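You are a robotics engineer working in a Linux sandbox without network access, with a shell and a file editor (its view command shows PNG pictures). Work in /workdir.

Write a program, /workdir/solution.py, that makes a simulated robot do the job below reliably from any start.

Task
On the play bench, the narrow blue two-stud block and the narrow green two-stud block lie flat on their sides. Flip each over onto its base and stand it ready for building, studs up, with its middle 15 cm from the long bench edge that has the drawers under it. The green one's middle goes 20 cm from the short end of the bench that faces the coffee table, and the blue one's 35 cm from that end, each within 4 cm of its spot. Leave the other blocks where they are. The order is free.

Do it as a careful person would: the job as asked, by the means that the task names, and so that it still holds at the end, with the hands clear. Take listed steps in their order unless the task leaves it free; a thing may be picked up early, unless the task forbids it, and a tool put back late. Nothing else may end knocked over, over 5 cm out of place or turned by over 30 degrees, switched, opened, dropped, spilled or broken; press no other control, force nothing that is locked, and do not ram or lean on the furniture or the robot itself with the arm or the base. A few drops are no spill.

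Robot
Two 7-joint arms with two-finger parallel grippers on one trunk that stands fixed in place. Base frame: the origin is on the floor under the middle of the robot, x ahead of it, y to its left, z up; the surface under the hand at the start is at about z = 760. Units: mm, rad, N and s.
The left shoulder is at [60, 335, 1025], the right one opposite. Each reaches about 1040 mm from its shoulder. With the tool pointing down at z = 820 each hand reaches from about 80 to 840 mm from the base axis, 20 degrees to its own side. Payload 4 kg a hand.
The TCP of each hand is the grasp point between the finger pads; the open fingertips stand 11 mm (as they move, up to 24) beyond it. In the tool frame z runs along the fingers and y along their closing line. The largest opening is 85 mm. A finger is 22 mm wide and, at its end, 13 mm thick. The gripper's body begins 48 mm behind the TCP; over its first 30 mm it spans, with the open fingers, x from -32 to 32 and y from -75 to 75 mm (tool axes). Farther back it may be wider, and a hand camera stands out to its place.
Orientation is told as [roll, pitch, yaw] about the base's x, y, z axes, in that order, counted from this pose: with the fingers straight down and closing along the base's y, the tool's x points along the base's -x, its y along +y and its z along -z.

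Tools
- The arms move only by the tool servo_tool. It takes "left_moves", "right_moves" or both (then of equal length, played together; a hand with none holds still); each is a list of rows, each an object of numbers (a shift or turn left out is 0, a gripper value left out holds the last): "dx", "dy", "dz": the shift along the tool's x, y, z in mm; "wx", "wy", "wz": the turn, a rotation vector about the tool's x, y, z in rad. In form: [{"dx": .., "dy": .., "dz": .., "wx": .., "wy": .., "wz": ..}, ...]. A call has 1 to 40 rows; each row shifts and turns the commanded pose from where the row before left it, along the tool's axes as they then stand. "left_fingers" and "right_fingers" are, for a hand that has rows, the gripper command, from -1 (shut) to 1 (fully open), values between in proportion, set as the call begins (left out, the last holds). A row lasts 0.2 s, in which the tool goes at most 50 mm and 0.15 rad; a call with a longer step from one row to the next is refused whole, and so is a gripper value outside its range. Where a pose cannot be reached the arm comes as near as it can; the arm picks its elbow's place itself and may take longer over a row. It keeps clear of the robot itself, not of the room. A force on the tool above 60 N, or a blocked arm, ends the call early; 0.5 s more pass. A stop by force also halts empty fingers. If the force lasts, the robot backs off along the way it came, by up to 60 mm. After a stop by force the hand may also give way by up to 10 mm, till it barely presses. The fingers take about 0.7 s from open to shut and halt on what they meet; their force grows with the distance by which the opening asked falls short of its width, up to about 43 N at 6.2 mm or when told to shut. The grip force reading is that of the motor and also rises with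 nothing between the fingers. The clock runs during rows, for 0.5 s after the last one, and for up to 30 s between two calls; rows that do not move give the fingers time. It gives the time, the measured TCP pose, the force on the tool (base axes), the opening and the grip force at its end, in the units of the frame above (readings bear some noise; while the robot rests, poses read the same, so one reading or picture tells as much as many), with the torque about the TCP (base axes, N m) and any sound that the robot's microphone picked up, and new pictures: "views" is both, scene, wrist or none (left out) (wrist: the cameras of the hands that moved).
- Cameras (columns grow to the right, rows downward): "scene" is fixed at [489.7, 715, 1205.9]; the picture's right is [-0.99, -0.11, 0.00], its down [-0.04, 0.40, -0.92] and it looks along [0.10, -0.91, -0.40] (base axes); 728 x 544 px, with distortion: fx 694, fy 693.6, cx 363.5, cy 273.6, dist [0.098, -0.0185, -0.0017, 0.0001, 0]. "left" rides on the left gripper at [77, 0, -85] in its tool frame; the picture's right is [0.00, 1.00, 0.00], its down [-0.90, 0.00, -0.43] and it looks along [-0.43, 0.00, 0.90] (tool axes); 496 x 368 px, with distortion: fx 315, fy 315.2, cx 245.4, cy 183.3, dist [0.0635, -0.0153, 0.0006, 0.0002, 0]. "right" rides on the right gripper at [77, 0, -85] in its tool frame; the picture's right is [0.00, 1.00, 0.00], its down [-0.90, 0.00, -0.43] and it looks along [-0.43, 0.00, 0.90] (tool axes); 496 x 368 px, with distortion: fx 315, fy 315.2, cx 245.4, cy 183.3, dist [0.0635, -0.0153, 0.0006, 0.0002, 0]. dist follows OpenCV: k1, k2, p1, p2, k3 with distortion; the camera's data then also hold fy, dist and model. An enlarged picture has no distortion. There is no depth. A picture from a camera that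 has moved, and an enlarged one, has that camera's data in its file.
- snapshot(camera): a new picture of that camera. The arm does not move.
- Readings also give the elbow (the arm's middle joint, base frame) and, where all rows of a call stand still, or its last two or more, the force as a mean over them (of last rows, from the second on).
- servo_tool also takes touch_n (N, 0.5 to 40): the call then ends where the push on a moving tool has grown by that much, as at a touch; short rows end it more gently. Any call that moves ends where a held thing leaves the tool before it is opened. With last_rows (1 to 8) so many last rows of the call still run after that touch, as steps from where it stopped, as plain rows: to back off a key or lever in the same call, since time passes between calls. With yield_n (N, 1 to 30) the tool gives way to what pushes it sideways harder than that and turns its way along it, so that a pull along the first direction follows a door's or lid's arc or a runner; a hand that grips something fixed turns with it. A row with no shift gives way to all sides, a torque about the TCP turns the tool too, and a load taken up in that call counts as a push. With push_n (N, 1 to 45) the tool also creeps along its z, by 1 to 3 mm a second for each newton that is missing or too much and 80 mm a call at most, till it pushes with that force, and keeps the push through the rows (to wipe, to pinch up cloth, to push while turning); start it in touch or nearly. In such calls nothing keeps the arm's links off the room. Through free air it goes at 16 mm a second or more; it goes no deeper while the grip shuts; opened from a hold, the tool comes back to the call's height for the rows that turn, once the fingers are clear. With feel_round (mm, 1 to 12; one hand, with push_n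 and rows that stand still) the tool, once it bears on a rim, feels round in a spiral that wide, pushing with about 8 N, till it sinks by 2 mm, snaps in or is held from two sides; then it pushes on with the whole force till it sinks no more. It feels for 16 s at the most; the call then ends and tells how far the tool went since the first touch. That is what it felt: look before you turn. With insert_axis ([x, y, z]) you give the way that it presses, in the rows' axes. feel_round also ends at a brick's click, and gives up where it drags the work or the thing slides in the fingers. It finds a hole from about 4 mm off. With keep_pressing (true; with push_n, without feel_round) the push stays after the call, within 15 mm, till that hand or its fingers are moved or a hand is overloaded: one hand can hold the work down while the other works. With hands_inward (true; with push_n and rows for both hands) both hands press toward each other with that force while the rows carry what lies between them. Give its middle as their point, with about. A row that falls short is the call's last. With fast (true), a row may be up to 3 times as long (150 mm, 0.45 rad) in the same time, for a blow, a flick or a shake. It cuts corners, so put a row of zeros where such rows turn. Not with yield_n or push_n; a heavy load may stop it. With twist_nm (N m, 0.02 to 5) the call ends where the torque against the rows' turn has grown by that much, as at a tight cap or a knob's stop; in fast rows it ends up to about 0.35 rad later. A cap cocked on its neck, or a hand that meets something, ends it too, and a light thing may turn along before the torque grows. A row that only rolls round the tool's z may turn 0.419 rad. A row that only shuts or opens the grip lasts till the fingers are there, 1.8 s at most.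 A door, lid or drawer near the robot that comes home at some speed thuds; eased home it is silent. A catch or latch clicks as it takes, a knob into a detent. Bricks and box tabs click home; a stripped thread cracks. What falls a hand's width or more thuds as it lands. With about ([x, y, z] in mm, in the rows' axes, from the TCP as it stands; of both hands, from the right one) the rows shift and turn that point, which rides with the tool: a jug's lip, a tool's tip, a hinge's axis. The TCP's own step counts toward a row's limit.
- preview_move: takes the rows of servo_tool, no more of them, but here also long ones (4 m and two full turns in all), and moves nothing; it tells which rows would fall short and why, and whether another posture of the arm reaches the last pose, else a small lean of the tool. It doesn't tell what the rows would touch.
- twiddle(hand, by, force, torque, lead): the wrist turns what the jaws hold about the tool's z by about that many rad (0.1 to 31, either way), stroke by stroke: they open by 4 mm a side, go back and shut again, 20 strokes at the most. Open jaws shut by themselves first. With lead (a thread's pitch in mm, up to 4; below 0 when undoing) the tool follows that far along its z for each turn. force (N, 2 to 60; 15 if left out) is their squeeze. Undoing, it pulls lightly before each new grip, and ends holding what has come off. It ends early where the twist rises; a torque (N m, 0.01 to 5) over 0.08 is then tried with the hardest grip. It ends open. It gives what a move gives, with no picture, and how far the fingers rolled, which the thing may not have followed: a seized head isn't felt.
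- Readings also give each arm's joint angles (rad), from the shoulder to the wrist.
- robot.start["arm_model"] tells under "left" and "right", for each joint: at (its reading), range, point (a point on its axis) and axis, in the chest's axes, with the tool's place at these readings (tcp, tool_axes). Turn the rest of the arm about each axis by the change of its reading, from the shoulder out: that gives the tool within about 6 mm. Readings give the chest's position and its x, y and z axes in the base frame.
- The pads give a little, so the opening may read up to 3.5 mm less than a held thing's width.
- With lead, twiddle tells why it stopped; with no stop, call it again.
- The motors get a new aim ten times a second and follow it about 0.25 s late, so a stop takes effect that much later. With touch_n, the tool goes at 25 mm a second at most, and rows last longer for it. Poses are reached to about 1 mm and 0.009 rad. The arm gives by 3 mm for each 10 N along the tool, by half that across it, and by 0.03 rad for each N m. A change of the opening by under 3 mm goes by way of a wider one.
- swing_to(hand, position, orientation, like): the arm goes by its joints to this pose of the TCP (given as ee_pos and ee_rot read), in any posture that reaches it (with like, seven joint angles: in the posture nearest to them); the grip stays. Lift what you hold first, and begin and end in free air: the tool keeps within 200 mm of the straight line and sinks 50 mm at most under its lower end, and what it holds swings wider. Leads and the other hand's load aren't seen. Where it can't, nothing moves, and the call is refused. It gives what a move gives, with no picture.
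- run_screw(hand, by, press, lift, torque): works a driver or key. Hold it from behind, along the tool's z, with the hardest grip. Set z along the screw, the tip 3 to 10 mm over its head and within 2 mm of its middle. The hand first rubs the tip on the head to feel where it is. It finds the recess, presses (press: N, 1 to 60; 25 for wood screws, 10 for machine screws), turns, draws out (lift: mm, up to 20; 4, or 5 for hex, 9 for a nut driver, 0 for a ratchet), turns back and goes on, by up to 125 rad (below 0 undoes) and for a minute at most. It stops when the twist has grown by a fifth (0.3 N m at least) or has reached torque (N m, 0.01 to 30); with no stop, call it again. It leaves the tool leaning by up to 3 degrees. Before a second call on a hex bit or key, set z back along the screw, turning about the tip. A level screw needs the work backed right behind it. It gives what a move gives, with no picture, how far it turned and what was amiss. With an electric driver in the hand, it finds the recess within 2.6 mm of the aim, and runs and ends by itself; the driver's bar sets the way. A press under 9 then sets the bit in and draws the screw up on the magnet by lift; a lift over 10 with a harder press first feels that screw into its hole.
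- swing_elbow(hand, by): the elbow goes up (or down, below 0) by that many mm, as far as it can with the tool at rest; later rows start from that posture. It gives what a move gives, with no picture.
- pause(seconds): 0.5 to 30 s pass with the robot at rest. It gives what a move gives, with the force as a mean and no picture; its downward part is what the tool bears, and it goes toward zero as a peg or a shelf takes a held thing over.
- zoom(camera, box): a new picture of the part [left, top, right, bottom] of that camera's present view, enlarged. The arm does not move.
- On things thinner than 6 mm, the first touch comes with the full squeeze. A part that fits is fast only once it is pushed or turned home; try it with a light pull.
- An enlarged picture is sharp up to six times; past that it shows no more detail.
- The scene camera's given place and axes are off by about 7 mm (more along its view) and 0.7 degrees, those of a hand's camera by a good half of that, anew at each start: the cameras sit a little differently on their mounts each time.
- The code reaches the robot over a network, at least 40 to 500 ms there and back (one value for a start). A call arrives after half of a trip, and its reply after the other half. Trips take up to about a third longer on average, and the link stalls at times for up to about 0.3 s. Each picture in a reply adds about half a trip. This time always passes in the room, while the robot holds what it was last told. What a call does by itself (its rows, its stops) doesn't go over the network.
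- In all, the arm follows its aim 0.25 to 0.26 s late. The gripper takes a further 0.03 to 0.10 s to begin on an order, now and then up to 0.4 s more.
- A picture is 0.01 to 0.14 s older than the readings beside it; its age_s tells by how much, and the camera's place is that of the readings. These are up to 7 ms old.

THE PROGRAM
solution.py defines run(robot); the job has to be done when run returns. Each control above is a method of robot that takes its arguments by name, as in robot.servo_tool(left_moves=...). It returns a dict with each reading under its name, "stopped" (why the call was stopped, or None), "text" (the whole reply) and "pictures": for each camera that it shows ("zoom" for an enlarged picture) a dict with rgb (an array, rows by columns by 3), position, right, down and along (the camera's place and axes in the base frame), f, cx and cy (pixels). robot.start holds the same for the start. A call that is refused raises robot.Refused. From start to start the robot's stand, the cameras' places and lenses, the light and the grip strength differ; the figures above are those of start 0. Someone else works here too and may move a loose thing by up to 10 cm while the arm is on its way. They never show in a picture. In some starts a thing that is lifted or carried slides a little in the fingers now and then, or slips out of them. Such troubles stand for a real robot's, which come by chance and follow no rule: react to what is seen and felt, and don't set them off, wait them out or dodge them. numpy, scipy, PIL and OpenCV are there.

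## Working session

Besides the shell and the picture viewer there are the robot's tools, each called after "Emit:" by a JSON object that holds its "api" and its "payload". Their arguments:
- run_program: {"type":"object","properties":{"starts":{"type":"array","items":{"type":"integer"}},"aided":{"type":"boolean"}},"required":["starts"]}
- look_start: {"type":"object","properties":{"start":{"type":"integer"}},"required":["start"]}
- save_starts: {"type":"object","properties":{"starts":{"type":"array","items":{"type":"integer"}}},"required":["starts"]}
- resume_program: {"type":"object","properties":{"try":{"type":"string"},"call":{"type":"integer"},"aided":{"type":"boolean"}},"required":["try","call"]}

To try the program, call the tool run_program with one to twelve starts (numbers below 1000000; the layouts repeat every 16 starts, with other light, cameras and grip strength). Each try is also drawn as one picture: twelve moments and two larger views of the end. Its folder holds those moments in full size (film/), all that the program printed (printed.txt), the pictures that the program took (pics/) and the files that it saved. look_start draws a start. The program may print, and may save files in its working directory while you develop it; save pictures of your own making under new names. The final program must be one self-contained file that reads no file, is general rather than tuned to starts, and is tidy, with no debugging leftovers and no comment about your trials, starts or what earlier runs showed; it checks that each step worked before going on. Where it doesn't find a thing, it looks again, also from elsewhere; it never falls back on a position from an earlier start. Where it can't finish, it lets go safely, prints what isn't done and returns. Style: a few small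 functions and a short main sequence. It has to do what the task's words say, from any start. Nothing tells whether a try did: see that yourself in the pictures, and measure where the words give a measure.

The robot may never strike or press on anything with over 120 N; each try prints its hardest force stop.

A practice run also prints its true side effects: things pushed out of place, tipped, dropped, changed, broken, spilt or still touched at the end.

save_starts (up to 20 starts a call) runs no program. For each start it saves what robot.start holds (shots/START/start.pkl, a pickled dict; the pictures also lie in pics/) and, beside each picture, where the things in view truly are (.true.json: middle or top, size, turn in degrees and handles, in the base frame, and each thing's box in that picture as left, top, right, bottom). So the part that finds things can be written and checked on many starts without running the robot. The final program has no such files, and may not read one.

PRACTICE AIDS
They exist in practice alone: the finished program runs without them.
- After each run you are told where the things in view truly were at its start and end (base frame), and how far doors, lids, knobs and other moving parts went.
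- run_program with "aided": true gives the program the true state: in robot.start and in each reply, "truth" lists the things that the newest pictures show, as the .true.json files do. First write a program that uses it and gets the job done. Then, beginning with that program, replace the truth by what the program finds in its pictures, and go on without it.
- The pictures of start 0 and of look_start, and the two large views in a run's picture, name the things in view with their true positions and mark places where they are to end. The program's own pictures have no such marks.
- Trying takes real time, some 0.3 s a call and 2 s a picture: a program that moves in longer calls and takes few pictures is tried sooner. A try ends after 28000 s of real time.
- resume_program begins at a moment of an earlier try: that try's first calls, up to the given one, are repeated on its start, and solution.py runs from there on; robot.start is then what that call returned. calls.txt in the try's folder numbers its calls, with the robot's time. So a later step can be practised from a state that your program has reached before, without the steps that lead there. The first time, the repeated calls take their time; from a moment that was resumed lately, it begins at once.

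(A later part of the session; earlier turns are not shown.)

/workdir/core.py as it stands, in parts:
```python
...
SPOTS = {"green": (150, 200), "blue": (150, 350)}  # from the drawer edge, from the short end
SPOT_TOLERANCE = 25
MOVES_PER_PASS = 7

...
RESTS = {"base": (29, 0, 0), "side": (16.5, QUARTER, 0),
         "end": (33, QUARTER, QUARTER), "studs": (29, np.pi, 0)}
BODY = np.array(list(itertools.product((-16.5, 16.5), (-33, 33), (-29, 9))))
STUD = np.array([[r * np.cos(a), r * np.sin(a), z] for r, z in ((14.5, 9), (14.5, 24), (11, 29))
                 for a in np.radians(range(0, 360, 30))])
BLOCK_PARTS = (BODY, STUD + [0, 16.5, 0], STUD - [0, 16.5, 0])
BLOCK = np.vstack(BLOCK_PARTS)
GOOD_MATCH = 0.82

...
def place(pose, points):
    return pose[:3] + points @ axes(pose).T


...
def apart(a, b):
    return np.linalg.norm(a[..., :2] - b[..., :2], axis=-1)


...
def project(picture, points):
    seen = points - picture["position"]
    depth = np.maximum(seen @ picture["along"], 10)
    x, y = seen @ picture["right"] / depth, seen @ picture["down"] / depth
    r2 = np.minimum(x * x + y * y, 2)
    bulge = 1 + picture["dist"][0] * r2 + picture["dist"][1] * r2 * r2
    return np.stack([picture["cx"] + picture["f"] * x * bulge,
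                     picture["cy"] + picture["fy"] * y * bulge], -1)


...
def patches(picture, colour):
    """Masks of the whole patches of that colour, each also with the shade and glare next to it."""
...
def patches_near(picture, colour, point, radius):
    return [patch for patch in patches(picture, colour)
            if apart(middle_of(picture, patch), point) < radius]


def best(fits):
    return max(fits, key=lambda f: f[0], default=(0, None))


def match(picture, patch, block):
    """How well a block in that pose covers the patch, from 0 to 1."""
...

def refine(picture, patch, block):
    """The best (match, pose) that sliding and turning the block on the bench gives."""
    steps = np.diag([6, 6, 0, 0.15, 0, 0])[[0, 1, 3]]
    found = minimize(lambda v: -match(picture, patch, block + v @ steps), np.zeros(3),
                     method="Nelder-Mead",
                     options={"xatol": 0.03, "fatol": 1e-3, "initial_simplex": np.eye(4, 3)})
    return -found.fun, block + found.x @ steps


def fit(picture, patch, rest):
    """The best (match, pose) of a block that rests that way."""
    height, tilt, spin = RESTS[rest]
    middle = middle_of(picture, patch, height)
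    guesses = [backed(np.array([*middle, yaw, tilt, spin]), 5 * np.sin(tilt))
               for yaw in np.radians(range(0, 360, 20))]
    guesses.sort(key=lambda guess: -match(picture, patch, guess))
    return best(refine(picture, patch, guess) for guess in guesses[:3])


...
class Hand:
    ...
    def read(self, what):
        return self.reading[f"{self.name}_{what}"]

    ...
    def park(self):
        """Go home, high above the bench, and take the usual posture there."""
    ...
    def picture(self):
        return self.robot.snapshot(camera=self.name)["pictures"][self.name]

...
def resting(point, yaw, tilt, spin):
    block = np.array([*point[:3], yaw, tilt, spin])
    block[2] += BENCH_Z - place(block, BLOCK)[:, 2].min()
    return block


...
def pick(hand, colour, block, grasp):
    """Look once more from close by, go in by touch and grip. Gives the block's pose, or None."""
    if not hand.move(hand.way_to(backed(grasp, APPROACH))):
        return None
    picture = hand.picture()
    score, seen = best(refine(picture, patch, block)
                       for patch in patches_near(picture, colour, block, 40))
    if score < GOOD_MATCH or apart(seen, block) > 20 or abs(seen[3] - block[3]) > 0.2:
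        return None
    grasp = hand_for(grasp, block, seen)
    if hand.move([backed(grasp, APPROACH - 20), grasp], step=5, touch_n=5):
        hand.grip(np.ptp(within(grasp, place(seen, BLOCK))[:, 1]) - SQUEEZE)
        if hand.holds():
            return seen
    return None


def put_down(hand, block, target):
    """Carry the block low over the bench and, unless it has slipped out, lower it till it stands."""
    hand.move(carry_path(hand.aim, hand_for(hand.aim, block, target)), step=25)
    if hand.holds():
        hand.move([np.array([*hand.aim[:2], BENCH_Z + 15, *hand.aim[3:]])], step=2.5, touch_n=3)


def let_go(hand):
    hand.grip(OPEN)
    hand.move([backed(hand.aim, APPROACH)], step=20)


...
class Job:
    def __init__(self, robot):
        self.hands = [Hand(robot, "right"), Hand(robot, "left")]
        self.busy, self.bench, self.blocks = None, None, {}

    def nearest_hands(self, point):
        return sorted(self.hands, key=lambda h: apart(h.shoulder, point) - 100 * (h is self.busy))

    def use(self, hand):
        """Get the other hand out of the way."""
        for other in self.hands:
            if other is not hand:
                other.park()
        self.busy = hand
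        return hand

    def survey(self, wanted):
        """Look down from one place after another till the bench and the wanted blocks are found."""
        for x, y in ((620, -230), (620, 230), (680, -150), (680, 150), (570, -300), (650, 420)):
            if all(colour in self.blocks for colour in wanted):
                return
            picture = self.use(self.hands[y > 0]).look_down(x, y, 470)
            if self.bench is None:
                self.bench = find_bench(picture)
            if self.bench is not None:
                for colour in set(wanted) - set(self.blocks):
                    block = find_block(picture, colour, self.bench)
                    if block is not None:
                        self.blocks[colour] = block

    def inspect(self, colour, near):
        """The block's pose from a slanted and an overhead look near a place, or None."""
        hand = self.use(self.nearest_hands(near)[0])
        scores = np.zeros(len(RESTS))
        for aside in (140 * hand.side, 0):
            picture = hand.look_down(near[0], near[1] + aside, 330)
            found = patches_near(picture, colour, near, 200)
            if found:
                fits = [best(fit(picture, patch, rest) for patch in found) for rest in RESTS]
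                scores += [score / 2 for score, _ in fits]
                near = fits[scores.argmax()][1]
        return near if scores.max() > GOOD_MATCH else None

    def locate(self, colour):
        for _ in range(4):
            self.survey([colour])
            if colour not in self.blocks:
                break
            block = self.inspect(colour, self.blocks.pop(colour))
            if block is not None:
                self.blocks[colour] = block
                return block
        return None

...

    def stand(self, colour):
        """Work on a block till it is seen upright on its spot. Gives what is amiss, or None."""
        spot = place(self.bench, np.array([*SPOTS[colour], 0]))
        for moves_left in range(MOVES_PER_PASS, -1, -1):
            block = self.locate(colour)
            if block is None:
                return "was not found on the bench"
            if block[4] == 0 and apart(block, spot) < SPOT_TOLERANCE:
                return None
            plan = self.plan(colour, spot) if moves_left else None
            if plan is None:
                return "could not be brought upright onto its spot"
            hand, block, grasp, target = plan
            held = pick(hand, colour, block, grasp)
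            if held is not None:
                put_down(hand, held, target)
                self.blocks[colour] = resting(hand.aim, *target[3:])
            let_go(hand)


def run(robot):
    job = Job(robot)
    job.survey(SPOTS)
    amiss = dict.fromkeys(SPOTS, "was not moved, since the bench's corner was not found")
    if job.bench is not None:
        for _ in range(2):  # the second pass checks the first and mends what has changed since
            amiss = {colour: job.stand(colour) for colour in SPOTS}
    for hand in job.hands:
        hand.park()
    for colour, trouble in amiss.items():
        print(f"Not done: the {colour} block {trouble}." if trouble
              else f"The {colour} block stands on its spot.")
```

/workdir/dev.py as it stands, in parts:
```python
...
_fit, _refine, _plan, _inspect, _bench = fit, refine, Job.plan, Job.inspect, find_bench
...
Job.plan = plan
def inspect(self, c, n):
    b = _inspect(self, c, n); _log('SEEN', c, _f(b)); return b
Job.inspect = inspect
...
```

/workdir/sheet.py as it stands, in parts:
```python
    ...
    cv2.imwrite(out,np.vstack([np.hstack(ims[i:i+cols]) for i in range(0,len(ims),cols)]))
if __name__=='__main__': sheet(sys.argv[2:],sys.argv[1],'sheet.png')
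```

```bash
cd /workdir && for s in 1 2 6 7; do echo == $s; grep -E 'BENCH|REFINE|PLAN|SEEN|HELD|unreach|left the' runs/007_start$s/log.txt | cut -c1-200; done; echo == 9;  grep -E 'BENCH|REFINE|PLAN|SEEN|HELD|unreach|left the' runs/007_start9/log.txt | cut -c1-200 | head -24
```

```text
== 1
BENCH [551 -394 760|0 0 0]
SEEN green [777 -285 776|180 90 0]
PLAN ('right', ['[777 -285 776|180 90 0]', '[776 -285 786|180 50 0]', '[701 -194 789|60 0 0]'])
  REFINE 0.973 [777 -285 776|180 90 0] -> [777 -286 776|181 90 0]
  REFINE 0.973 [777 -285 776|180 90 0] -> [777 -286 776|181 90 0]
  HELD [696 -202 815|-120 40 180] [([714.0, 160.0, 776.0], -90.0, 90), ([700.0, -194.0, 816.0], 150.0, 1)]
SEEN green [701 -189 789|60 0 0]
SEEN blue [718 159 776|-0 90 0]
PLAN ('left', ['[718 159 776|180 -90 0]', '[708 159 786|180 20 0]', '[681 259 776|270 -90 0]'])
  REFINE 0.886 [718 159 776|180 -90 0] -> [717 160 776|180 -90 0]
  REFINE 0.92 [718 159 776|180 -90 0] -> [717 160 776|180 -90 0]
  move left [681 249 811|270 20 0] miss [  8.8 -33.9   2.1  -7.7  -7.4 -32.6] False t=87.9 gap 62.5 j [ 0.5  1.   0.4  1.1 -0.1  1.  -1.2] elb 1261 stopped in row 12 (left hand): the held thing left t
  HELD [690 215 813|-121 14 358] [([700.0, 219.0, 776.0], -47.0, 90), ([700.0, -194.0, 789.0], 150.0, 0)]
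SEEN blue [703 219 776|43 90 0]
PLAN ('left', ['[703 219 776|43 90 0]', '[703 219 786|133 40 0]', '[681 219 776|120 90 0]'])
  REFINE 0.869 [703 219 776|43 90 0] -> [704 217 776|43 90 0]
  REFINE 0.915 [703 219 776|43 90 0] -> [703 217 776|43 90 0]
  HELD [681 219 810|-150 40 360] [([678.0, 217.0, 801.0], 30.0, 91), ([700.0, -194.0, 789.0], 150.0, 0)]
SEEN blue [682 216 776|120 90 0]
PLAN ('left', ['[682 216 776|120 90 0]', '[682 216 786|120 50 0]', '[701 -44 789|300 0 0]'])
  REFINE 0.862 [682 216 776|120 90 0] -> [681 212 776|119 90 0]
  REFINE 0.931 [682 216 776|120 90 0] -> [681 214 776|120 90 0]
  HELD [695 -35 814|120 40 180] [([693.0, -29.0, 796.0], -151.0, 2), ([700.0, -194.0, 789.0], 150.0, 0)]
SEEN blue [697 -31 789|119 0 0]
SEEN green [700 -190 789|60 0 0]
SEEN blue [694 -26 789|120 0 0]
== 2
BENCH [554 -355 760|0 0 0]
SEEN green [780 -243 776|180 90 0]
PLAN ('right', ['[780 -243 776|180 90 0]', '[779 -243 786|180 50 0]', '[703 -154 789|60 0 0]'])
  REFINE 0.964 [780 -243 776|180 90 0] -> [779 -242 776|180 90 0]
  REFINE 0.964 [780 -243 776|180 90 0] -> [779 -242 776|180 90 0]
  HELD [698 -162 815|-120 40 180] [([714.0, 210.0, 776.0], -90.0, 90), ([703.0, -153.0, 818.0], 150.0, 1)]
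SEEN green [707 -156 789|61 0 0]
SEEN blue [713 209 776|-0 90 0]
PLAN ('left', ['[713 209 776|180 -90 0]', '[703 209 786|180 0 0]', '[679 208 776|300 -90 0]'])
  REFINE 0.94 [713 209 776|180 -90 0] -> [714 210 776|180 -90 0]
  REFINE 0.964 [713 209 776|180 -90 0] -> [714 210 776|180 -90 0]
  move left [684 200 811|300 0 0] miss [  7.3   2.8   0.4   0.   -0.  -43.8] False t=78.6 gap 63.0 j [ 0.3  1.   0.3  1.  -0.3  1.2 -1.4] elb 1242 stopped in row 12 (left hand): the held thing left th
  HELD [692 203 811|-149 0 405] [([704.0, 213.0, 776.0], -48.0, 90), ([704.0, -153.0, 789.0], 150.0, 0)]
SEEN blue [703 211 776|41 90 0]
PLAN ('left', ['[703 211 776|41 90 0]', '[703 211 786|131 40 0]', '[679 211 776|120 90 0]'])
  REFINE 0.952 [703 211 776|41 90 0] -> [704 212 776|42 90 0]
  REFINE 0.949 [703 211 776|41 90 0] -> [703 213 776|42 90 0]
  move left [679 211 811|210 40 0] miss [  3.3  -1.6  -0.2  -8.9   1.6 -13.6] False t=102.7 gap 54.6 j [ 0.8  0.9  0.7  1.7 -0.6  0.2 -0.2] elb 1289 stopped in row 16 (left hand): the held thing left 
  HELD [683 210 811|-161 35 358] [([697.0, 218.0, 777.0], 13.0, 92), ([704.0, -153.0, 789.0], 150.0, 0)]
SEEN blue [697 216 776|102 90 0]
PLAN ('left', ['[697 216 776|102 90 0]', '[697 217 786|102 50 0]', '[701 -4 789|300 0 0]'])
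  REFINE 0.959 [697 216 776|102 90 0] -> [697 218 776|102 90 0]
  REFINE 0.971 [697 216 776|102 90 0] -> [697 219 776|102 90 0]
  move left [697 4 815|300 -40 0] miss [   1.1  180.6   -2.   -11.7    7.3 -161.8] False t=125.6 gap 62.6 j [-0.2  1.  -0.2  1.3 -0.9  0.9  1.5] elb 1239 stopped in row 7 (left hand): the held thing l
  HELD [698 185 813|105 48 32] [([675.0, 200.0, 776.0], 5.0, 90), ([704.0, -153.0, 789.0], 150.0, 0)]
SEEN blue [675 199 776|95 90 0]
PLAN ('left', ['[675 199 776|95 90 0]', '[675 200 786|95 50 0]', '[701 -4 789|300 0 0]'])
  REFINE 0.956 [675 199 776|95 90 0] -> [675 201 776|96 90 0]
  REFINE 0.976 [675 199 776|95 90 0] -> [675 201 776|95 90 0]
  HELD [697 5 813|121 40 179] [([704.0, -8.0, 789.0], -151.0, 0), ([704.0, -153.0, 789.0], 150.0, 0)]
SEEN blue [704 -10 789|119 0 0]
SEEN green [707 -156 789|61 0 0]
SEEN blue [708 -11 789|120 0 0]
== 6
BENCH [500 -349 760|0 0 0]
SEEN green [726 -240 776|180 90 0]
PLAN ('right', ['[726 -240 776|180 90 0]', '[725 -240 786|180 50 0]', '[650 -149 789|90 0 0]'])
SEEN green None
SEEN green [683 -162 776|174 90 0]
PLAN ('right', ['[683 -162 776|174 90 0]', '[682 -162 786|174 50 0]', '[650 -149 789|90 0 0]'])
  REFINE 0.951 [683 -162 776|174 90 0] -> [684 -162 776|174 90 0]
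  REFINE 0.951 [683 -162 776|174 90 0] -> [684 -162 776|174 90 0]
  HELD [649 -159 815|-90 40 180] [([664.0, 210.0, 776.0], -90.0, 90), ([649.0, -133.0, 808.0], -180.0, 36)]
SEEN green [649 -121 776|90 90 0]
PLAN ('left', ['[649 -121 776|90 90 0]', '[649 -120 786|90 50 0]', '[650 -149 789|300 0 0]'])
  REFINE 0.974 [649 -121 776|90 90 0] -> [647 -122 776|90 90 0]
  REFINE 0.974 [649 -121 776|90 90 0] -> [647 -122 776|90 90 0]
  HELD [644 -142 817|120 40 180] [([664.0, 210.0, 776.0], -90.0, 90), ([651.0, -154.0, 817.0], 30.0, 4)]
SEEN green [650 -153 789|120 0 0]
SEEN blue [667 208 776|-1 90 0]
PLAN ('left', ['[667 208 776|179 -90 0]', '[657 208 786|179 20 0]', '[630 208 776|270 -90 0]'])
  REFINE 0.94 [667 208 776|179 -90 0] -> [666 208 776|180 -90 0]
  REFINE 0.961 [667 208 776|179 -90 0] -> [665 208 776|180 -90 0]
  HELD [629 198 811|-90 20 360] [([629.0, 207.0, 788.0], 0.0, 96), ([651.0, -152.0, 789.0], 30.0, 0)]
SEEN blue [632 202 776|90 90 0]
PLAN ('left', ['[632 202 776|90 90 0]', '[632 203 786|90 50 0]', '[650 1 789|270 0 0]'])
  REFINE 0.918 [632 202 776|90 90 0] -> [627 202 776|90 90 0]
  REFINE 0.963 [632 202 776|90 90 0] -> [627 203 776|91 90 0]
  move left [650 10 815|270 -40 0] miss [ -16.   137.3   -2.9   -7.3    0.1 -127.9] False t=198.6 gap 62.8 j [-0.3  1.1 -0.5  1.3 -0.5  0.9  1.1] elb 1229 stopped in row 9 (left hand): the held thing 
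  HELD [634 148 812|90 47 52] [([609.0, 178.0, 776.0], -2.0, 90), ([651.0, -152.0, 789.0], 30.0, 0)]
SEEN blue [612 176 776|87 90 0]
PLAN ('left', ['[612 176 776|87 90 0]', '[612 177 786|87 50 0]', '[650 1 789|270 0 0]'])
  REFINE 0.911 [612 176 776|87 90 0] -> [606 176 776|89 90 0]
  REFINE 0.963 [612 176 776|87 90 0] -> [606 177 776|89 90 0]
  HELD [650 12 814|90 40 180] [([650.0, 0.0, 808.0], 180.0, 12), ([651.0, -152.0, 789.0], 30.0, 0)]
SEEN blue [653 5 789|89 0 0]
SEEN green [650 -153 789|120 0 0]
SEEN blue [650 7 789|90 0 0]
== 7
BENCH [551 -401 760|0 0 0]
SEEN green [776 -292 776|180 90 0]
PLAN ('right', ['[776 -292 776|180 90 0]', '[775 -292 786|180 50 0]', '[701 -201 789|60 0 0]'])
SEEN green None
SEEN green [791 -227 776|171 90 0]
PLAN ('right', ['[791 -227 776|171 90 0]', '[790 -227 786|171 50 0]', '[701 -201 789|60 0 0]'])
  REFINE 0.931 [791 -227 776|171 90 0] -> [791 -227 776|171 90 0]
  REFINE 0.931 [791 -227 776|171 90 0] -> [791 -227 776|171 90 0]
  HELD [695 -209 815|-120 40 180] [([714.0, 160.0, 776.0], -90.0, 90), ([700.0, -201.0, 814.0], 150.0, 0)]
SEEN green [701 -203 789|60 0 0]
SEEN blue [714 157 776|0 90 0]
PLAN ('left', ['[714 157 776|180 -90 0]', '[704 157 786|180 20 0]', '[681 257 776|270 -90 0]'])
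  REFINE 0.967 [714 157 776|180 -90 0] -> [714 158 776|180 -90 0]
  REFINE 0.958 [714 157 776|180 -90 0] -> [714 158 776|181 -90 0]
  HELD [681 247 811|-91 20 360] [([681.0, 256.0, 801.0], 0.0, 90), ([700.0, -201.0, 789.0], 150.0, 0)]
SEEN blue [682 254 776|90 90 0]
PLAN ('left', ['[682 254 776|90 90 0]', '[682 255 786|90 50 0]', '[701 -51 789|300 0 0]'])
  REFINE 0.932 [682 254 776|90 90 0] -> [679 256 776|91 90 0]
  REFINE 0.975 [682 254 776|90 90 0] -> [680 257 776|90 90 0]
  HELD [697 -43 815|121 40 180] [([702.0, -51.0, 813.0], -150.0, 1), ([700.0, -201.0, 789.0], 150.0, 0)]
SEEN blue [701 -54 789|120 0 0]
SEEN green [700 -203 789|61 0 0]
SEEN blue [702 -53 789|120 0 0]
== 9
BENCH [495 -354 760|0 0 0]
SEEN green [726 -242 776|180 90 0]
PLAN ('right', ['[726 -242 776|180 90 0]', '[725 -242 786|180 50 0]', '[645 -154 789|90 0 0]'])
  REFINE 0.865 [726 -242 776|180 90 0] -> [722 -240 776|179 90 0]
  REFINE 0.863 [726 -242 776|180 90 0] -> [723 -241 776|180 90 0]
SEEN green None
SEEN green [782 -202 776|162 90 0]
PLAN ('right', ['[782 -202 776|162 90 0]', '[781 -201 786|162 50 0]', '[645 -154 789|90 0 0]'])
  REFINE 0.871 [782 -202 776|162 90 0] -> [781 -200 776|162 90 0]
  REFINE 0.871 [782 -202 776|162 90 0] -> [781 -200 776|162 90 0]
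  HELD [645 -163 816|-90 40 180] [([664.0, 210.0, 776.0], -90.0, 90), ([645.0, -151.0, 810.0], -180.0, 5)]
SEEN green [644 -155 789|89 180 0]
PLAN ('left', ['[644 -155 789|89 180 0]', '[644 -155 799|89 40 0]', '[625 -155 789|150 180 0]'])
  REFINE 0.789 [644 -155 789|89 180 0] -> [643 -153 789|94 180 0]
  REFINE 0.795 [644 -155 789|89 180 0] -> [644 -152 789|89 180 0]
SEEN green [643 -155 789|89 180 0]
PLAN ('left', ['[643 -155 789|89 180 0]', '[643 -155 799|89 40 0]', '[625 -155 789|150 180 0]'])
  REFINE 0.785 [643 -155 789|89 180 0] -> [642 -153 789|92 180 0]
  REFINE 0.785 [643 -155 789|89 180 0] -> [642 -153 789|92 180 0]
SEEN green [643 -155 789|90 180 0]
PLAN ('left', ['[643 -155 789|90 180 0]', '[643 -155 799|90 40 0]', '[625 -155 789|150 180 0]'])
  REFINE 0.791 [643 -155 789|90 180 0] -> [642 -152 789|93 180 0]
  REFINE 0.792 [643 -155 789|90 180 0] -> [642 -151 789|90 180 0]
SEEN green [643 -155 789|89 180 0]
```

```bash
cd /workdir && ls runs/007_start9/pics | grep png | head -22 | tr '\n' ' '; grep -n -m24 -E 'fit|SEEN' runs/007_start9/log.txt | tail -2; awk '/HELD/{f=1} f&&/fit|SEEN/{print; if(++n>17) exit}' runs/007_start9/log.txt; python - <<'E'
import pickle,cv2,numpy as np
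from core import *
D=pickle.load(open('runs/007_start9/data.pkl','rb'))
ims=[]
for i in (3,4,9,10,11,12):
    p=D[i][0]; im=np.ascontiguousarray(p['rgb'][...,::-1]).copy()
    ps=list(patches(p,'green')); q=max(ps,key=np.sum); cy,cx=np.argwhere(q).mean(0).astype(int)
    big=cv2.resize(im,None,fx=3,fy=3,interpolation=cv2.INTER_NEAREST)
    for q in ps: cv2.drawContours(big,cv2.findContours(cv2.resize(q,None,fx=3,fy=3,interpolation=cv2.INTER_NEAREST),0,1)[0],-1,(0,0,255),1)
    ims.append(cv2.getRectSubPix(big,(400,330),(int(cx*3),int(cy*3))))
cv2.imwrite('sheet.png',np.vstack([np.hstack(ims[:3]),np.hstack(ims[3:])]))
E
```

```text
000_left.png 000_right.png 000_scene.png 005_right.png 009_left.png 012_right.png 015_right.png 019_right.png 027_right.png 029_right.png 032_right.png 034_right.png 037_right.png 040_right.png 046_right.png 052_right.png 055_right.png 060_left.png 068_right.png 071_right.png 076_left.png 083_right.png 33:    fit studs 0.689 [724 -238 789|106 180 0]
34:    fit studs 0.689 [724 -238 789|106 180 0]
    fit base 0.894 [644 -145 789|90 0 0]
    fit base 0.894 [644 -145 789|90 0 0]
    fit side 0.865 [643 -138 776|92 90 0]
    fit side 0.865 [643 -138 776|92 90 0]
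    fit end 0.787 [645 -156 793|-3 90 90]
    fit end 0.787 [645 -156 793|-3 90 90]
    fit studs 0.917 [644 -154 789|89 180 0]
    fit studs 0.917 [644 -154 789|89 180 0]
    fit base 0.908 [642 -155 789|90 0 0]
    fit base 0.908 [642 -155 789|90 0 0]
    fit side 0.655 [643 -145 776|88 90 0]
    fit side 0.655 [643 -145 776|88 90 0]
    fit end 0.862 [644 -155 793|180 90 90]
    fit end 0.862 [644 -155 793|180 90 90]
    fit studs 0.974 [644 -155 789|89 180 0]
    fit studs 0.974 [644 -155 789|89 180 0]
SEEN green [644 -155 789|89 180 0]
    fit base 0.891 [643 -145 789|90 0 0]
```

View /workdir/sheet.png

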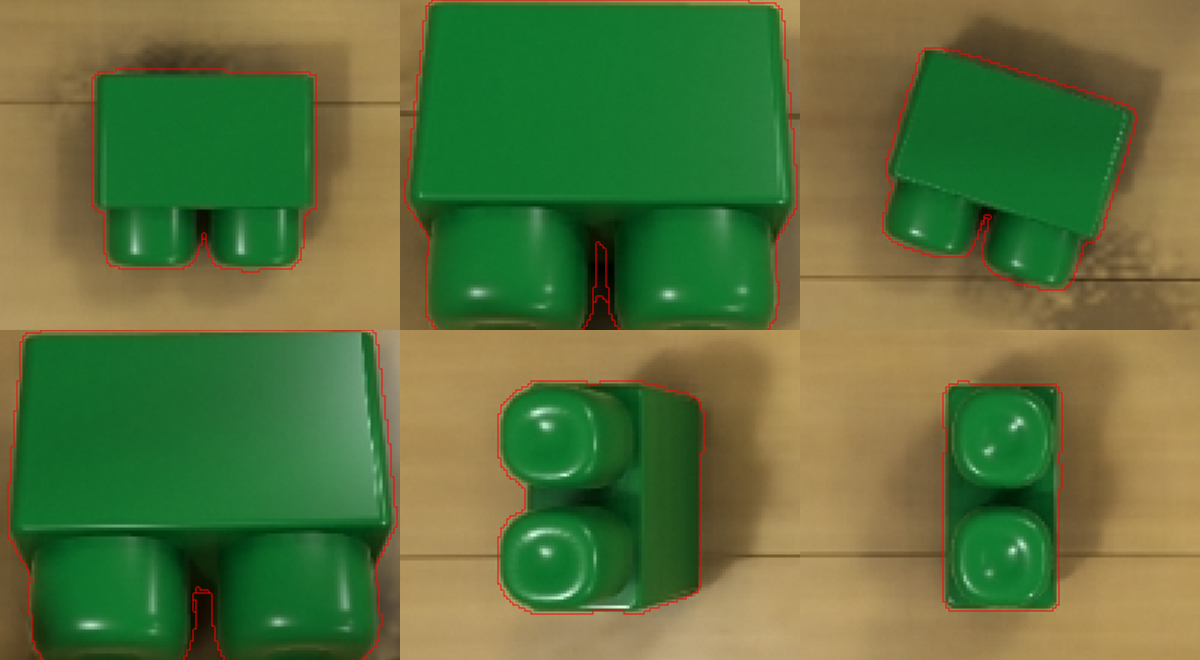

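```bash
cd /workdir && cat > t4.py <<'E'
import pickle,glob,numpy as np,cv2,sys
from core import *
def refine4(picture,patch,block):
    steps=np.array([[6,0,0,0,0,0],[0,6,0,0,0,0],[0,0,0,.15,0,0],[*(picture['position']-block[:3])*0.04,0,0,0]])
    f=minimize(lambda v:-match(picture,patch,block+v@steps),np.zeros(4),method='Nelder-Mead',options={'xatol':.03,'fatol':1e-3,'initial_simplex':np.eye(5,4)})
    return -f.fun,f.x[3]*0.04*np.linalg.norm(picture['position']-block[:3]),f.x[3]*.04
for s in range(1,11):
    D=pickle.load(open(f'runs/007_start{s}/data.pkl','rb')); out={}
    for p,t,a in D[:26]:
        if len(t)!=2: continue
        for col,(c,yaw,tilt) in zip(('blue','green'),t):
            c=np.array(c); ps=patches_near(p,col,c,25); d=np.linalg.norm(c-p['position'])
            if not ps or d>380: continue
            sc,b=fit(p,ps[-1],'side' if tilt>45 else 'base'); sc2,dz,k=refine4(p,ps[-1],b)
            out.setdefault((col,'near' if d<220 else 'far'),[]).append((sc,sc2,dz))
    print(s,{k:np.round(np.median(v,0),2).tolist() for k,v in out.items()},flush=True)
E
python t4.py
```

```text
1 {('green', 'far'): [0.95, 0.95, 1.0], ('green', 'near'): [0.97, 0.98, -1.02], ('blue', 'far'): [0.94, 0.96, -1.94], ('blue', 'near'): [0.92, 0.97, -6.44]}
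2 {('green', 'far'): [0.94, 0.95, 5.25], ('green', 'near'): [0.97, 0.98, 2.21], ('blue', 'far'): [0.94, 0.96, 7.09], ('blue', 'near'): [0.97, 0.97, 1.8]}
3 {('green', 'far'): [0.94, 0.96, 6.86], ('green', 'near'): [0.97, 0.98, 2.38], ('blue', 'far'): [0.97, 0.97, 1.0], ('blue', 'near'): [0.95, 0.98, -3.74]}
4 {('green', 'far'): [0.94, 0.95, 8.42], ('green', 'near'): [0.95, 0.98, 4.36], ('blue', 'far'): [0.95, 0.97, 7.85], ('blue', 'near'): [0.97, 0.97, 1.66]}
5 {('green', 'far'): [0.93, 0.96, 11.76], ('green', 'near'): [0.92, 0.98, 7.65], ('blue', 'far'): [0.94, 0.95, -0.72], ('blue', 'near'): [0.91, 0.98, -7.43]}
6 {('green', 'far'): [0.96, 0.97, 0.0], ('green', 'near'): [0.95, 0.98, -5.59], ('blue', 'far'): [0.96, 0.96, 0.53], ('blue', 'near'): [0.96, 0.98, -2.98]}
7 {('green', 'far'): [0.95, 0.95, -4.07], ('green', 'near'): [0.93, 0.97, -7.32], ('blue', 'far'): [0.95, 0.96, 1.05], ('blue', 'near'): [0.97, 0.97, 1.29]}
8 {('green', 'far'): [0.93, 0.95, 11.83], ('green', 'near'): [0.89, 0.98, 10.25], ('blue', 'far'): [0.94, 0.96, 10.11], ('blue', 'near'): [0.94, 0.97, 5.52]}
9 {('green', 'far'): [0.89, 0.97, 17.98], ('green', 'near'): [0.93, 0.94, 0.0]}
10 {('green', 'far'): [0.94, 0.96, 10.66], ('green', 'near'): [0.96, 0.98, 3.43], ('blue', 'far'): [0.95, 0.97, -1.03], ('blue', 'near'): [0.92, 0.97, -7.73]}
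```

```bash
cd /workdir && cat > t5.py <<'E'
import numpy as np,cv2,core
from core import *
def cam(slant,dist):
    s=np.radians(slant); along=np.array([np.sin(s),0,-np.cos(s)]); right=np.array([0,-1.,0])
    return dict(position=np.array([0,0,785.])-dist*along,along=along,right=right,down=np.cross(along,right),f=315,fy=315,cx=100,cy=100,dist=[0,0])
def draw(p,b):
    d=np.zeros((200,200),np.uint8)
    for part in BLOCK_PARTS: cv2.fillConvexPoly(d,cv2.convexHull(np.round(16*project(p,place(b,part))).astype(np.int32)),1,shift=4)
    return d
def refine4(picture,patch,block):
    steps=np.array([[6,0,0,0,0,0],[0,6,0,0,0,0],[0,0,0,.15,0,0],[*(picture['position']-block[:3])*0.04,0,0,0]])
    f=minimize(lambda v:-match(picture,patch,block+v@steps)+0.003*v[3]**2,np.zeros(4),method='Nelder-Mead',options={'xatol':.03,'fatol':1e-3,'initial_simplex':np.eye(5,4)})
    return -f.fun,block+f.x@steps
core.refine=refine4
for slant in (0,23,40,50):
    p=cam(slant,280)
    for true in ('base','side'):
        r={o:[] for o in RESTS if o!=true}
        for yaw in range(0,181,22):
            h,t,s=RESTS[true]; m=draw(p,np.array([0,0,760+h,np.radians(yaw),t,s]))
            for o in r: r[o].append(int(100*fit(p,m,o)[0]))
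        print(slant,true,r,flush=True)
E
python t5.py
```

```text
0 base {'side': [62, 63, 64, 63, 63, 63, 63, 63, 63], 'end': [87, 87, 88, 87, 88, 87, 87, 88, 88], 'studs': [98, 98, 97, 98, 98, 98, 98, 98, 99]}
0 side {'base': [63, 63, 63, 63, 63, 63, 63, 63, 63], 'end': [68, 69, 68, 68, 68, 68, 68, 69, 68], 'studs': [64, 65, 65, 65, 65, 65, 65, 65, 65]}
23 base {'side': [84, 81, 75, 68, 63, 67, 74, 80, 83], 'end': [81, 83, 84, 85, 90, 86, 83, 83, 81], 'studs': [92, 93, 94, 94, 94, 94, 94, 93, 92]}
23 side {'base': [82, 79, 76, 73, 68, 73, 75, 76, 77], 'end': [84, 85, 83, 80, 77, 80, 81, 82, 85], 'studs': [78, 78, 77, 75, 69, 72, 75, 75, 76]}
40 base {'side': [96, 89, 81, 71, 61, 69, 79, 87, 96], 'end': [79, 81, 82, 84, 92, 84, 82, 81, 80], 'studs': [89, 89, 90, 91, 91, 91, 90, 89, 89]}
40 side {'base': [96, 88, 81, 77, 76, 79, 80, 84, 88], 'end': [80, 79, 82, 82, 91, 84, 81, 81, 82], 'studs': [87, 87, 84, 79, 71, 77, 80, 84, 87]}
50 base {'side': [88, 86, 81, 73, 59, 70, 81, 85, 88], 'end': [81, 81, 81, 83, 91, 84, 81, 80, 81], 'studs': [87, 88, 88, 89, 88, 89, 88, 88, 87]}
50 side {'base': [91, 86, 81, 79, 76, 81, 80, 83, 88], 'end': [76, 74, 76, 78, 88, 80, 76, 75, 78], 'studs': [87, 87, 85, 80, 73, 80, 81, 84, 93]}
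```

```bash
cd /workdir && python - <<'E'
s=open('core.py').read()
def between(a,b,new):
    global s
    i=s.index(a); j=s.index(b,i); s=s[:i]+new+s[j:]
between('def refine(','def fit(','''def refine(picture, patch, block):
    """The best (match, pose) that sliding and turning the block on the bench gives.

    The camera may shift along its view, where its place is least certain.
    """
    steps = np.diag([6, 6, 0, 0.15, 0, 0])[[0, 1, 3]]

    def mismatch(v):
        position = picture["position"] + np.clip(8 * v[3], -20, 20) * picture["along"]
        return -match({**picture, "position": position}, patch, block + v[:3] @ steps)

    found = minimize(mismatch, np.zeros(4), method="Nelder-Mead",
                     options={"xatol": 0.03, "fatol": 1e-3, "initial_simplex": np.eye(5, 4)})
    return -found.fun, block + found.x[:3] @ steps


''')
open('core.py','w').write(s)
E
cat > t6.py <<'E'
import pickle,glob,numpy as np,cv2,sys
from core import *
from multiprocessing import Pool
def one(f):
    D=pickle.load(open(f,'rb')); out=[]; last=None
    for (p1,t1,a1),(p2,t2,a2) in zip(D,D[1:]):
        if abs(a1[2]-a2[2])>1 or not 950<a1[2]<1000 or len(t2)<1: continue
        if not 100<(a1[1]-a2[1])*np.sign(a1[1]-a2[1])<180: continue
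        c,yaw,tilt=min(t2,key=lambda t:apart(np.array(t[0]),p2['position'])); c=np.array(c)
        if apart(c,p2['position'])>40 or str(c)==last: continue
        last=str(c)
        col=max(SPOTS,key=lambda k:len(patches_near(p2,k,c,25)))
        F=[[best(fit(p,q,r) for q in patches_near(p,col,c,60)) for r in RESTS] for p in (p1,p2)]
        S=np.array([[x[0] for x in f] for f in F]); k=int(tilt>45); m=S.mean(0)
        out.append((f.split('/')[1],col,k,S[:,k].round(2).tolist(),round(m[k]-np.delete(m,k).max(),3),(F[1][k][1][:2]-c[:2]).round(0).tolist()))
    return out
if __name__=='__main__':
    R=[x for o in Pool(2).map(one,sorted(glob.glob(sys.argv[1]))) for x in o]
    print(len(R))
    for x in sorted(R,key=lambda x:x[4])[:10]: print(x)
    print('low scores')
    for x in sorted(R,key=lambda x:min(x[3]))[:5]: print(x)
    print('errors')
    for x in sorted(R,key=lambda x:-np.hypot(*x[5]))[:5]: print(x)
E
time python t6.py 'runs/007_*/data.pkl'
```

```text
88
('007_start10', 'blue', 0, [0.93, 0.98], np.float64(0.019), [-1.0, -1.0])
('007_start2', 'blue', 0, [0.94, 0.99], np.float64(0.019), [3.0, -2.0])
('007_start5', 'green', 0, [0.94, 0.98], np.float64(0.02), [3.0, -2.0])
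('007_start6', 'green', 0, [0.95, 0.98], np.float64(0.02), [-1.0, -1.0])
('007_start6', 'green', 0, [0.95, 0.98], np.float64(0.02), [-1.0, -0.0])
('007_start8', 'green', 0, [0.94, 0.98], np.float64(0.02), [1.0, -3.0])
('007_start9', 'blue', 0, [0.93, 0.99], np.float64(0.02), [-0.0, -1.0])
('007_start1', 'green', 0, [0.95, 0.98], np.float64(0.021), [0.0, 4.0])
('007_start10', 'blue', 0, [0.95, 0.99], np.float64(0.021), [-4.0, 1.0])
('007_start2', 'green', 0, [0.94, 0.98], np.float64(0.021), [3.0, -3.0])
low scores
('007_start5', 'blue', 1, [0.92, 0.97], np.float64(0.166), [5.0, -1.0])
('007_start6', 'blue', 1, [0.92, 0.97], np.float64(0.179), [3.0, -2.0])
('007_start10', 'blue', 0, [0.93, 0.98], np.float64(0.019), [-1.0, -1.0])
('007_start5', 'blue', 0, [0.93, 0.98], np.float64(0.049), [5.0, -1.0])
('007_start7', 'blue', 0, [0.93, 0.98], np.float64(0.023), [0.0, -3.0])
errors
('007_start1', 'green', 1, [0.95, 0.97], np.float64(0.218), [1.0, 5.0])
('007_start5', 'blue', 1, [0.92, 0.97], np.float64(0.166), [5.0, -1.0])
('007_start5', 'blue', 1, [0.94, 0.97], np.float64(0.186), [5.0, -1.0])
('007_start5', 'blue', 0, [0.93, 0.98], np.float64(0.049), [5.0, -1.0])
('007_start2', 'green', 1, [0.94, 0.95], np.float64(0.201), [3.0, -3.0])
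real	2m6.832s
user	3m19.284s
sys	0m3.353s
```

```bash
cd /workdir && cat > t7.py <<'E'
import pickle,glob,numpy as np,core,itertools
from core import *
from multiprocessing import Pool
S=[]
for f in sorted(glob.glob('runs/007_*/data.pkl')):
    n={0:0,1:0}
    for p,t,a in pickle.load(open(f,'rb'))[:20]:
        if len(t)!=2: continue
        for col,(c,yaw,tilt) in zip(('blue','green'),t):
            c=np.array(c); ps=patches_near(p,col,c,25); d=np.linalg.norm(c-p['position']); k=int(tilt>45)
            if not ps or n[k]>=2 or (k and d>220) or (not k and not 100<apart(c,p['position'])<170): continue
            n[k]+=1; S.append((p,ps[-1],fit(p,ps[-1],'side' if k else 'base')[1],k))
def ev(q):
    e,r,z,r2=q
    ring=np.array([[np.sign(c)*abs(c)**e for c in (np.cos(a),np.sin(a))] for a in np.radians(range(15,360,30))])
    stud=np.vstack([np.c_[ring*rr,np.full(12,zz)] for rr,zz in ((r,9),(r,z),(r2,29))])
    core.BLOCK_PARTS=(BODY,stud+[0,16.5,0],stud-[0,16.5,0])
    v=np.array([(refine(p,m,b)[0],k) for p,m,b,k in S])
    return round(v[:,0].mean(),4),v[v[:,1]==0,0].mean().round(4),v[v[:,1]==1,0].mean().round(4),q
Q=list(itertools.product((1,.75,.55),(14,14.5,15),(24,26.5),(11,13)))
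R=sorted(Pool(2).map(ev,Q),reverse=True)
print(len(S)); [print(r) for r in R[:8]]; print([r for r in R if r[3]==(1,14.5,24,11)])
E
time python t7.py
```

```text
39
(np.float64(0.9624), np.float64(0.9596), np.float64(0.9651), (0.75, 15, 24, 13))
(np.float64(0.9618), np.float64(0.959), np.float64(0.9644), (0.75, 14.5, 26.5, 11))
(np.float64(0.9618), np.float64(0.9575), np.float64(0.9659), (1, 15, 26.5, 13))
(np.float64(0.9612), np.float64(0.9573), np.float64(0.9648), (0.75, 14.5, 24, 13))
(np.float64(0.9607), np.float64(0.9575), np.float64(0.9637), (1, 15, 26.5, 11))
(np.float64(0.9607), np.float64(0.9573), np.float64(0.9639), (0.75, 14.5, 26.5, 13))
(np.float64(0.9606), np.float64(0.9583), np.float64(0.9628), (0.75, 14, 26.5, 11))
(np.float64(0.9601), np.float64(0.959), np.float64(0.9612), (0.75, 14, 26.5, 13))
[(np.float64(0.9533), np.float64(0.945), np.float64(0.9612), (1, 14.5, 24, 11))]
real	0m42.719s
user	1m8.302s
sys	0m1.636s
```

```bash
cd /workdir && sed -i 's/((14.5, 9), (14.5, 24), (11, 29))/((15, 9), (15, 26.5), (13, 29))/' core.py && python - <<'E'
import cv2,numpy as np
a=[cv2.imread(f) for f in ('runs/007_start9/pics/005_right.png','runs/007_start9/pics/009_left.png')]
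import pickle
for s in (4,):
    D=pickle.load(open(f'runs/007_start{s}/data.pkl','rb')); a+=[D[0][0]['rgb'][...,::-1],D[1][0]['rgb'][...,::-1]]
cv2.imwrite('sheet.png',np.vstack([np.hstack(a[:2]),np.hstack(a[2:])]))
E
ls shots/0 shots/0/pics; python - <<'E'
import json,glob
seen={}
for f in glob.glob('/workdir/shots/*/pics/*.true.json'):
    d=json.load(open(f))
    for t in (d if isinstance(d,list) else d.get('things',d)):
        seen.setdefault(t['name'],set()).add(str(t.get('centre')))
for k,v in seen.items(): print(k,sorted(v))
E
```

```text
shots/0:
pics
start.pkl

shots/0/pics:
000_left.json
000_left.png
000_left.true.json
000_right.json
000_right.png
000_right.true.json
000_scene.json
000_scene.png
000_scene.true.json
two-stud block ['[664.0, 210.0, 776.0]', '[714.0, 160.0, 776.0]', '[714.0, 210.0, 776.0]', '[726.0, -240.0, 776.0]', '[776.0, -240.0, 776.0]', '[776.0, -290.0, 776.0]']
eight-stud block ['[833.0, 310.0, 789.0]', '[883.0, 260.0, 789.0]', '[883.0, 310.0, 789.0]']
right bench drawer ['[723.0, 25.0, 632.0]']
```

View /workdir/sheet.png

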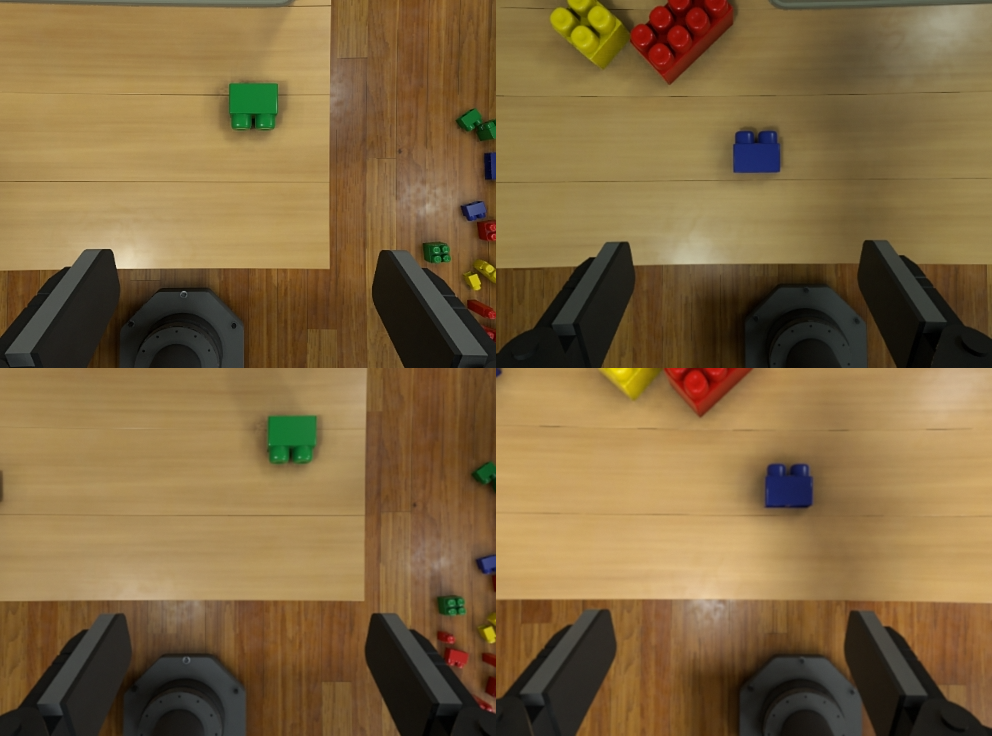

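```bash
cd /workdir && grep -c unreach runs/007_*/log.txt | tr '\n' ' '; python - <<'E'
s=open('core.py').read()
def rep(a,b):
    global s
    assert s.count(a)==1,(a,s.count(a))
    s=s.replace(a,b)
def between(a,b,new):
    global s
    i=s.index(a); j=s.index(b,i) if b else len(s); s=s[:i]+new+s[j:]
rep('SPOT_TOLERANCE = 25\nMOVES_PER_PASS = 7','SPOT_TOLERANCE = 20\nMOVES_PER_BLOCK = 12')
rep('GOOD_MATCH = 0.82','GOOD_MATCH, FAIR_MATCH = 0.86, 0.72')
rep('if score < GOOD_MATCH or apart(seen','if score < FAIR_MATCH or apart(seen')
rep('(570, -300), (650, 420))','(570, -300))')
rep('''        self.busy, self.bench, self.blocks = None, None, {}

    def nearest_hands(self, point):
        return sorted(self.hands, key=lambda h: apart(h.shoulder, point) - 100 * (h is self.busy))
''','''        self.busy, self.bench, self.blocks, self.moves = None, None, {}, []
''')
rep('''    def inspect(self, colour, near):''','''    def inspect(self, colour, near, side):''')
rep('''        hand = self.use(self.nearest_hands(near)[0])
''','''        hand = self.use(min(self.hands, key=lambda h: apart(h.shoulder, near) - 100 * (h is self.busy)))
''')
rep('for aside in (140 * hand.side, 0)','for aside in (140 * side * hand.side, 0)')
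rep('''        for _ in range(4):
            self.survey([colour])''','''        for side in (1, 1, -1, -1):
            self.survey([colour])''')
rep('self.blocks.pop(colour))','self.blocks.pop(colour), side)')
between('    def stand(',None,'''    def stand(self, colour):
        """Work on a block till it is seen upright on its spot. Gives what is amiss, or None."""
        spot = place(self.bench, np.array([*SPOTS[colour], 0]))
        while (block := self.locate(colour)) is not None:
            if block[4] == 0 and apart(block, spot) < SPOT_TOLERANCE:
                return None
            plan = self.plan(colour, spot) if self.moves.count(colour) < MOVES_PER_BLOCK else None
            if plan is None:
                return "could not be brought upright onto its spot"
            self.moves.append(colour)
            hand, block, grasp, target = plan
            held = pick(hand, colour, block, grasp)
            if held is not None:
                put_down(hand, held, target)
                self.blocks[colour] = resting(hand.aim, *target[3:])
            let_go(hand)
        return "was not found on the bench"


def run(robot):
    job = Job(robot)
    job.survey(SPOTS)
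    amiss = dict.fromkeys(SPOTS, "was not moved, since the bench's corner was not found")
    while job.bench is not None:
        moves_before = len(job.moves)
        amiss = {colour: job.stand(colour) for colour in SPOTS}
        if len(job.moves) == moves_before:  # a whole round of checks called for no move
            break
    for hand in job.hands:
        hand.park()
    for colour, trouble in amiss.items():
        print(f"Not done: the {colour} block {trouble}." if trouble
              else f"The {colour} block stands on its spot.")
''')
open('core.py','w').write(s)
d=open('dev.py').read()
d=d.replace("def inspect(self, c, n):\n    b = _inspect(self, c, n)","def inspect(self, c, n, s):\n    b = _inspect(self, c, n, s)")
open('dev.py','w').write(d)
E
cat core.py dev.py > solution.py; python cover.py | tail -4
```

```text
runs/007_start1/log.txt:0 runs/007_start10/log.txt:0 runs/007_start2/log.txt:0 runs/007_start3/log.txt:0 runs/007_start4/log.txt:0 runs/007_start5/log.txt:0 runs/007_start6/log.txt:0 runs/007_start7/log.txt:0 runs/007_start8/log.txt:0 runs/007_start9/log.txt:0    right ['[776 -290 776|180 90 0]', '[775 -290 786|180 50 0]', '[700 -200 789|60 0 0]', '[695 -208 790|60 -40 0]']
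   left ['[714 160 776|180 -90 0]', '[704 160 786|180 20 0]', '[680 260 776|270 -90 0]', '[680 250 786|270 20 0]']
   left ['[680 260 776|90 90 0]', '[680 261 786|90 50 0]', '[700 -50 789|300 0 0]', '[695 -42 790|300 -40 0]']
1.12603759765625
```

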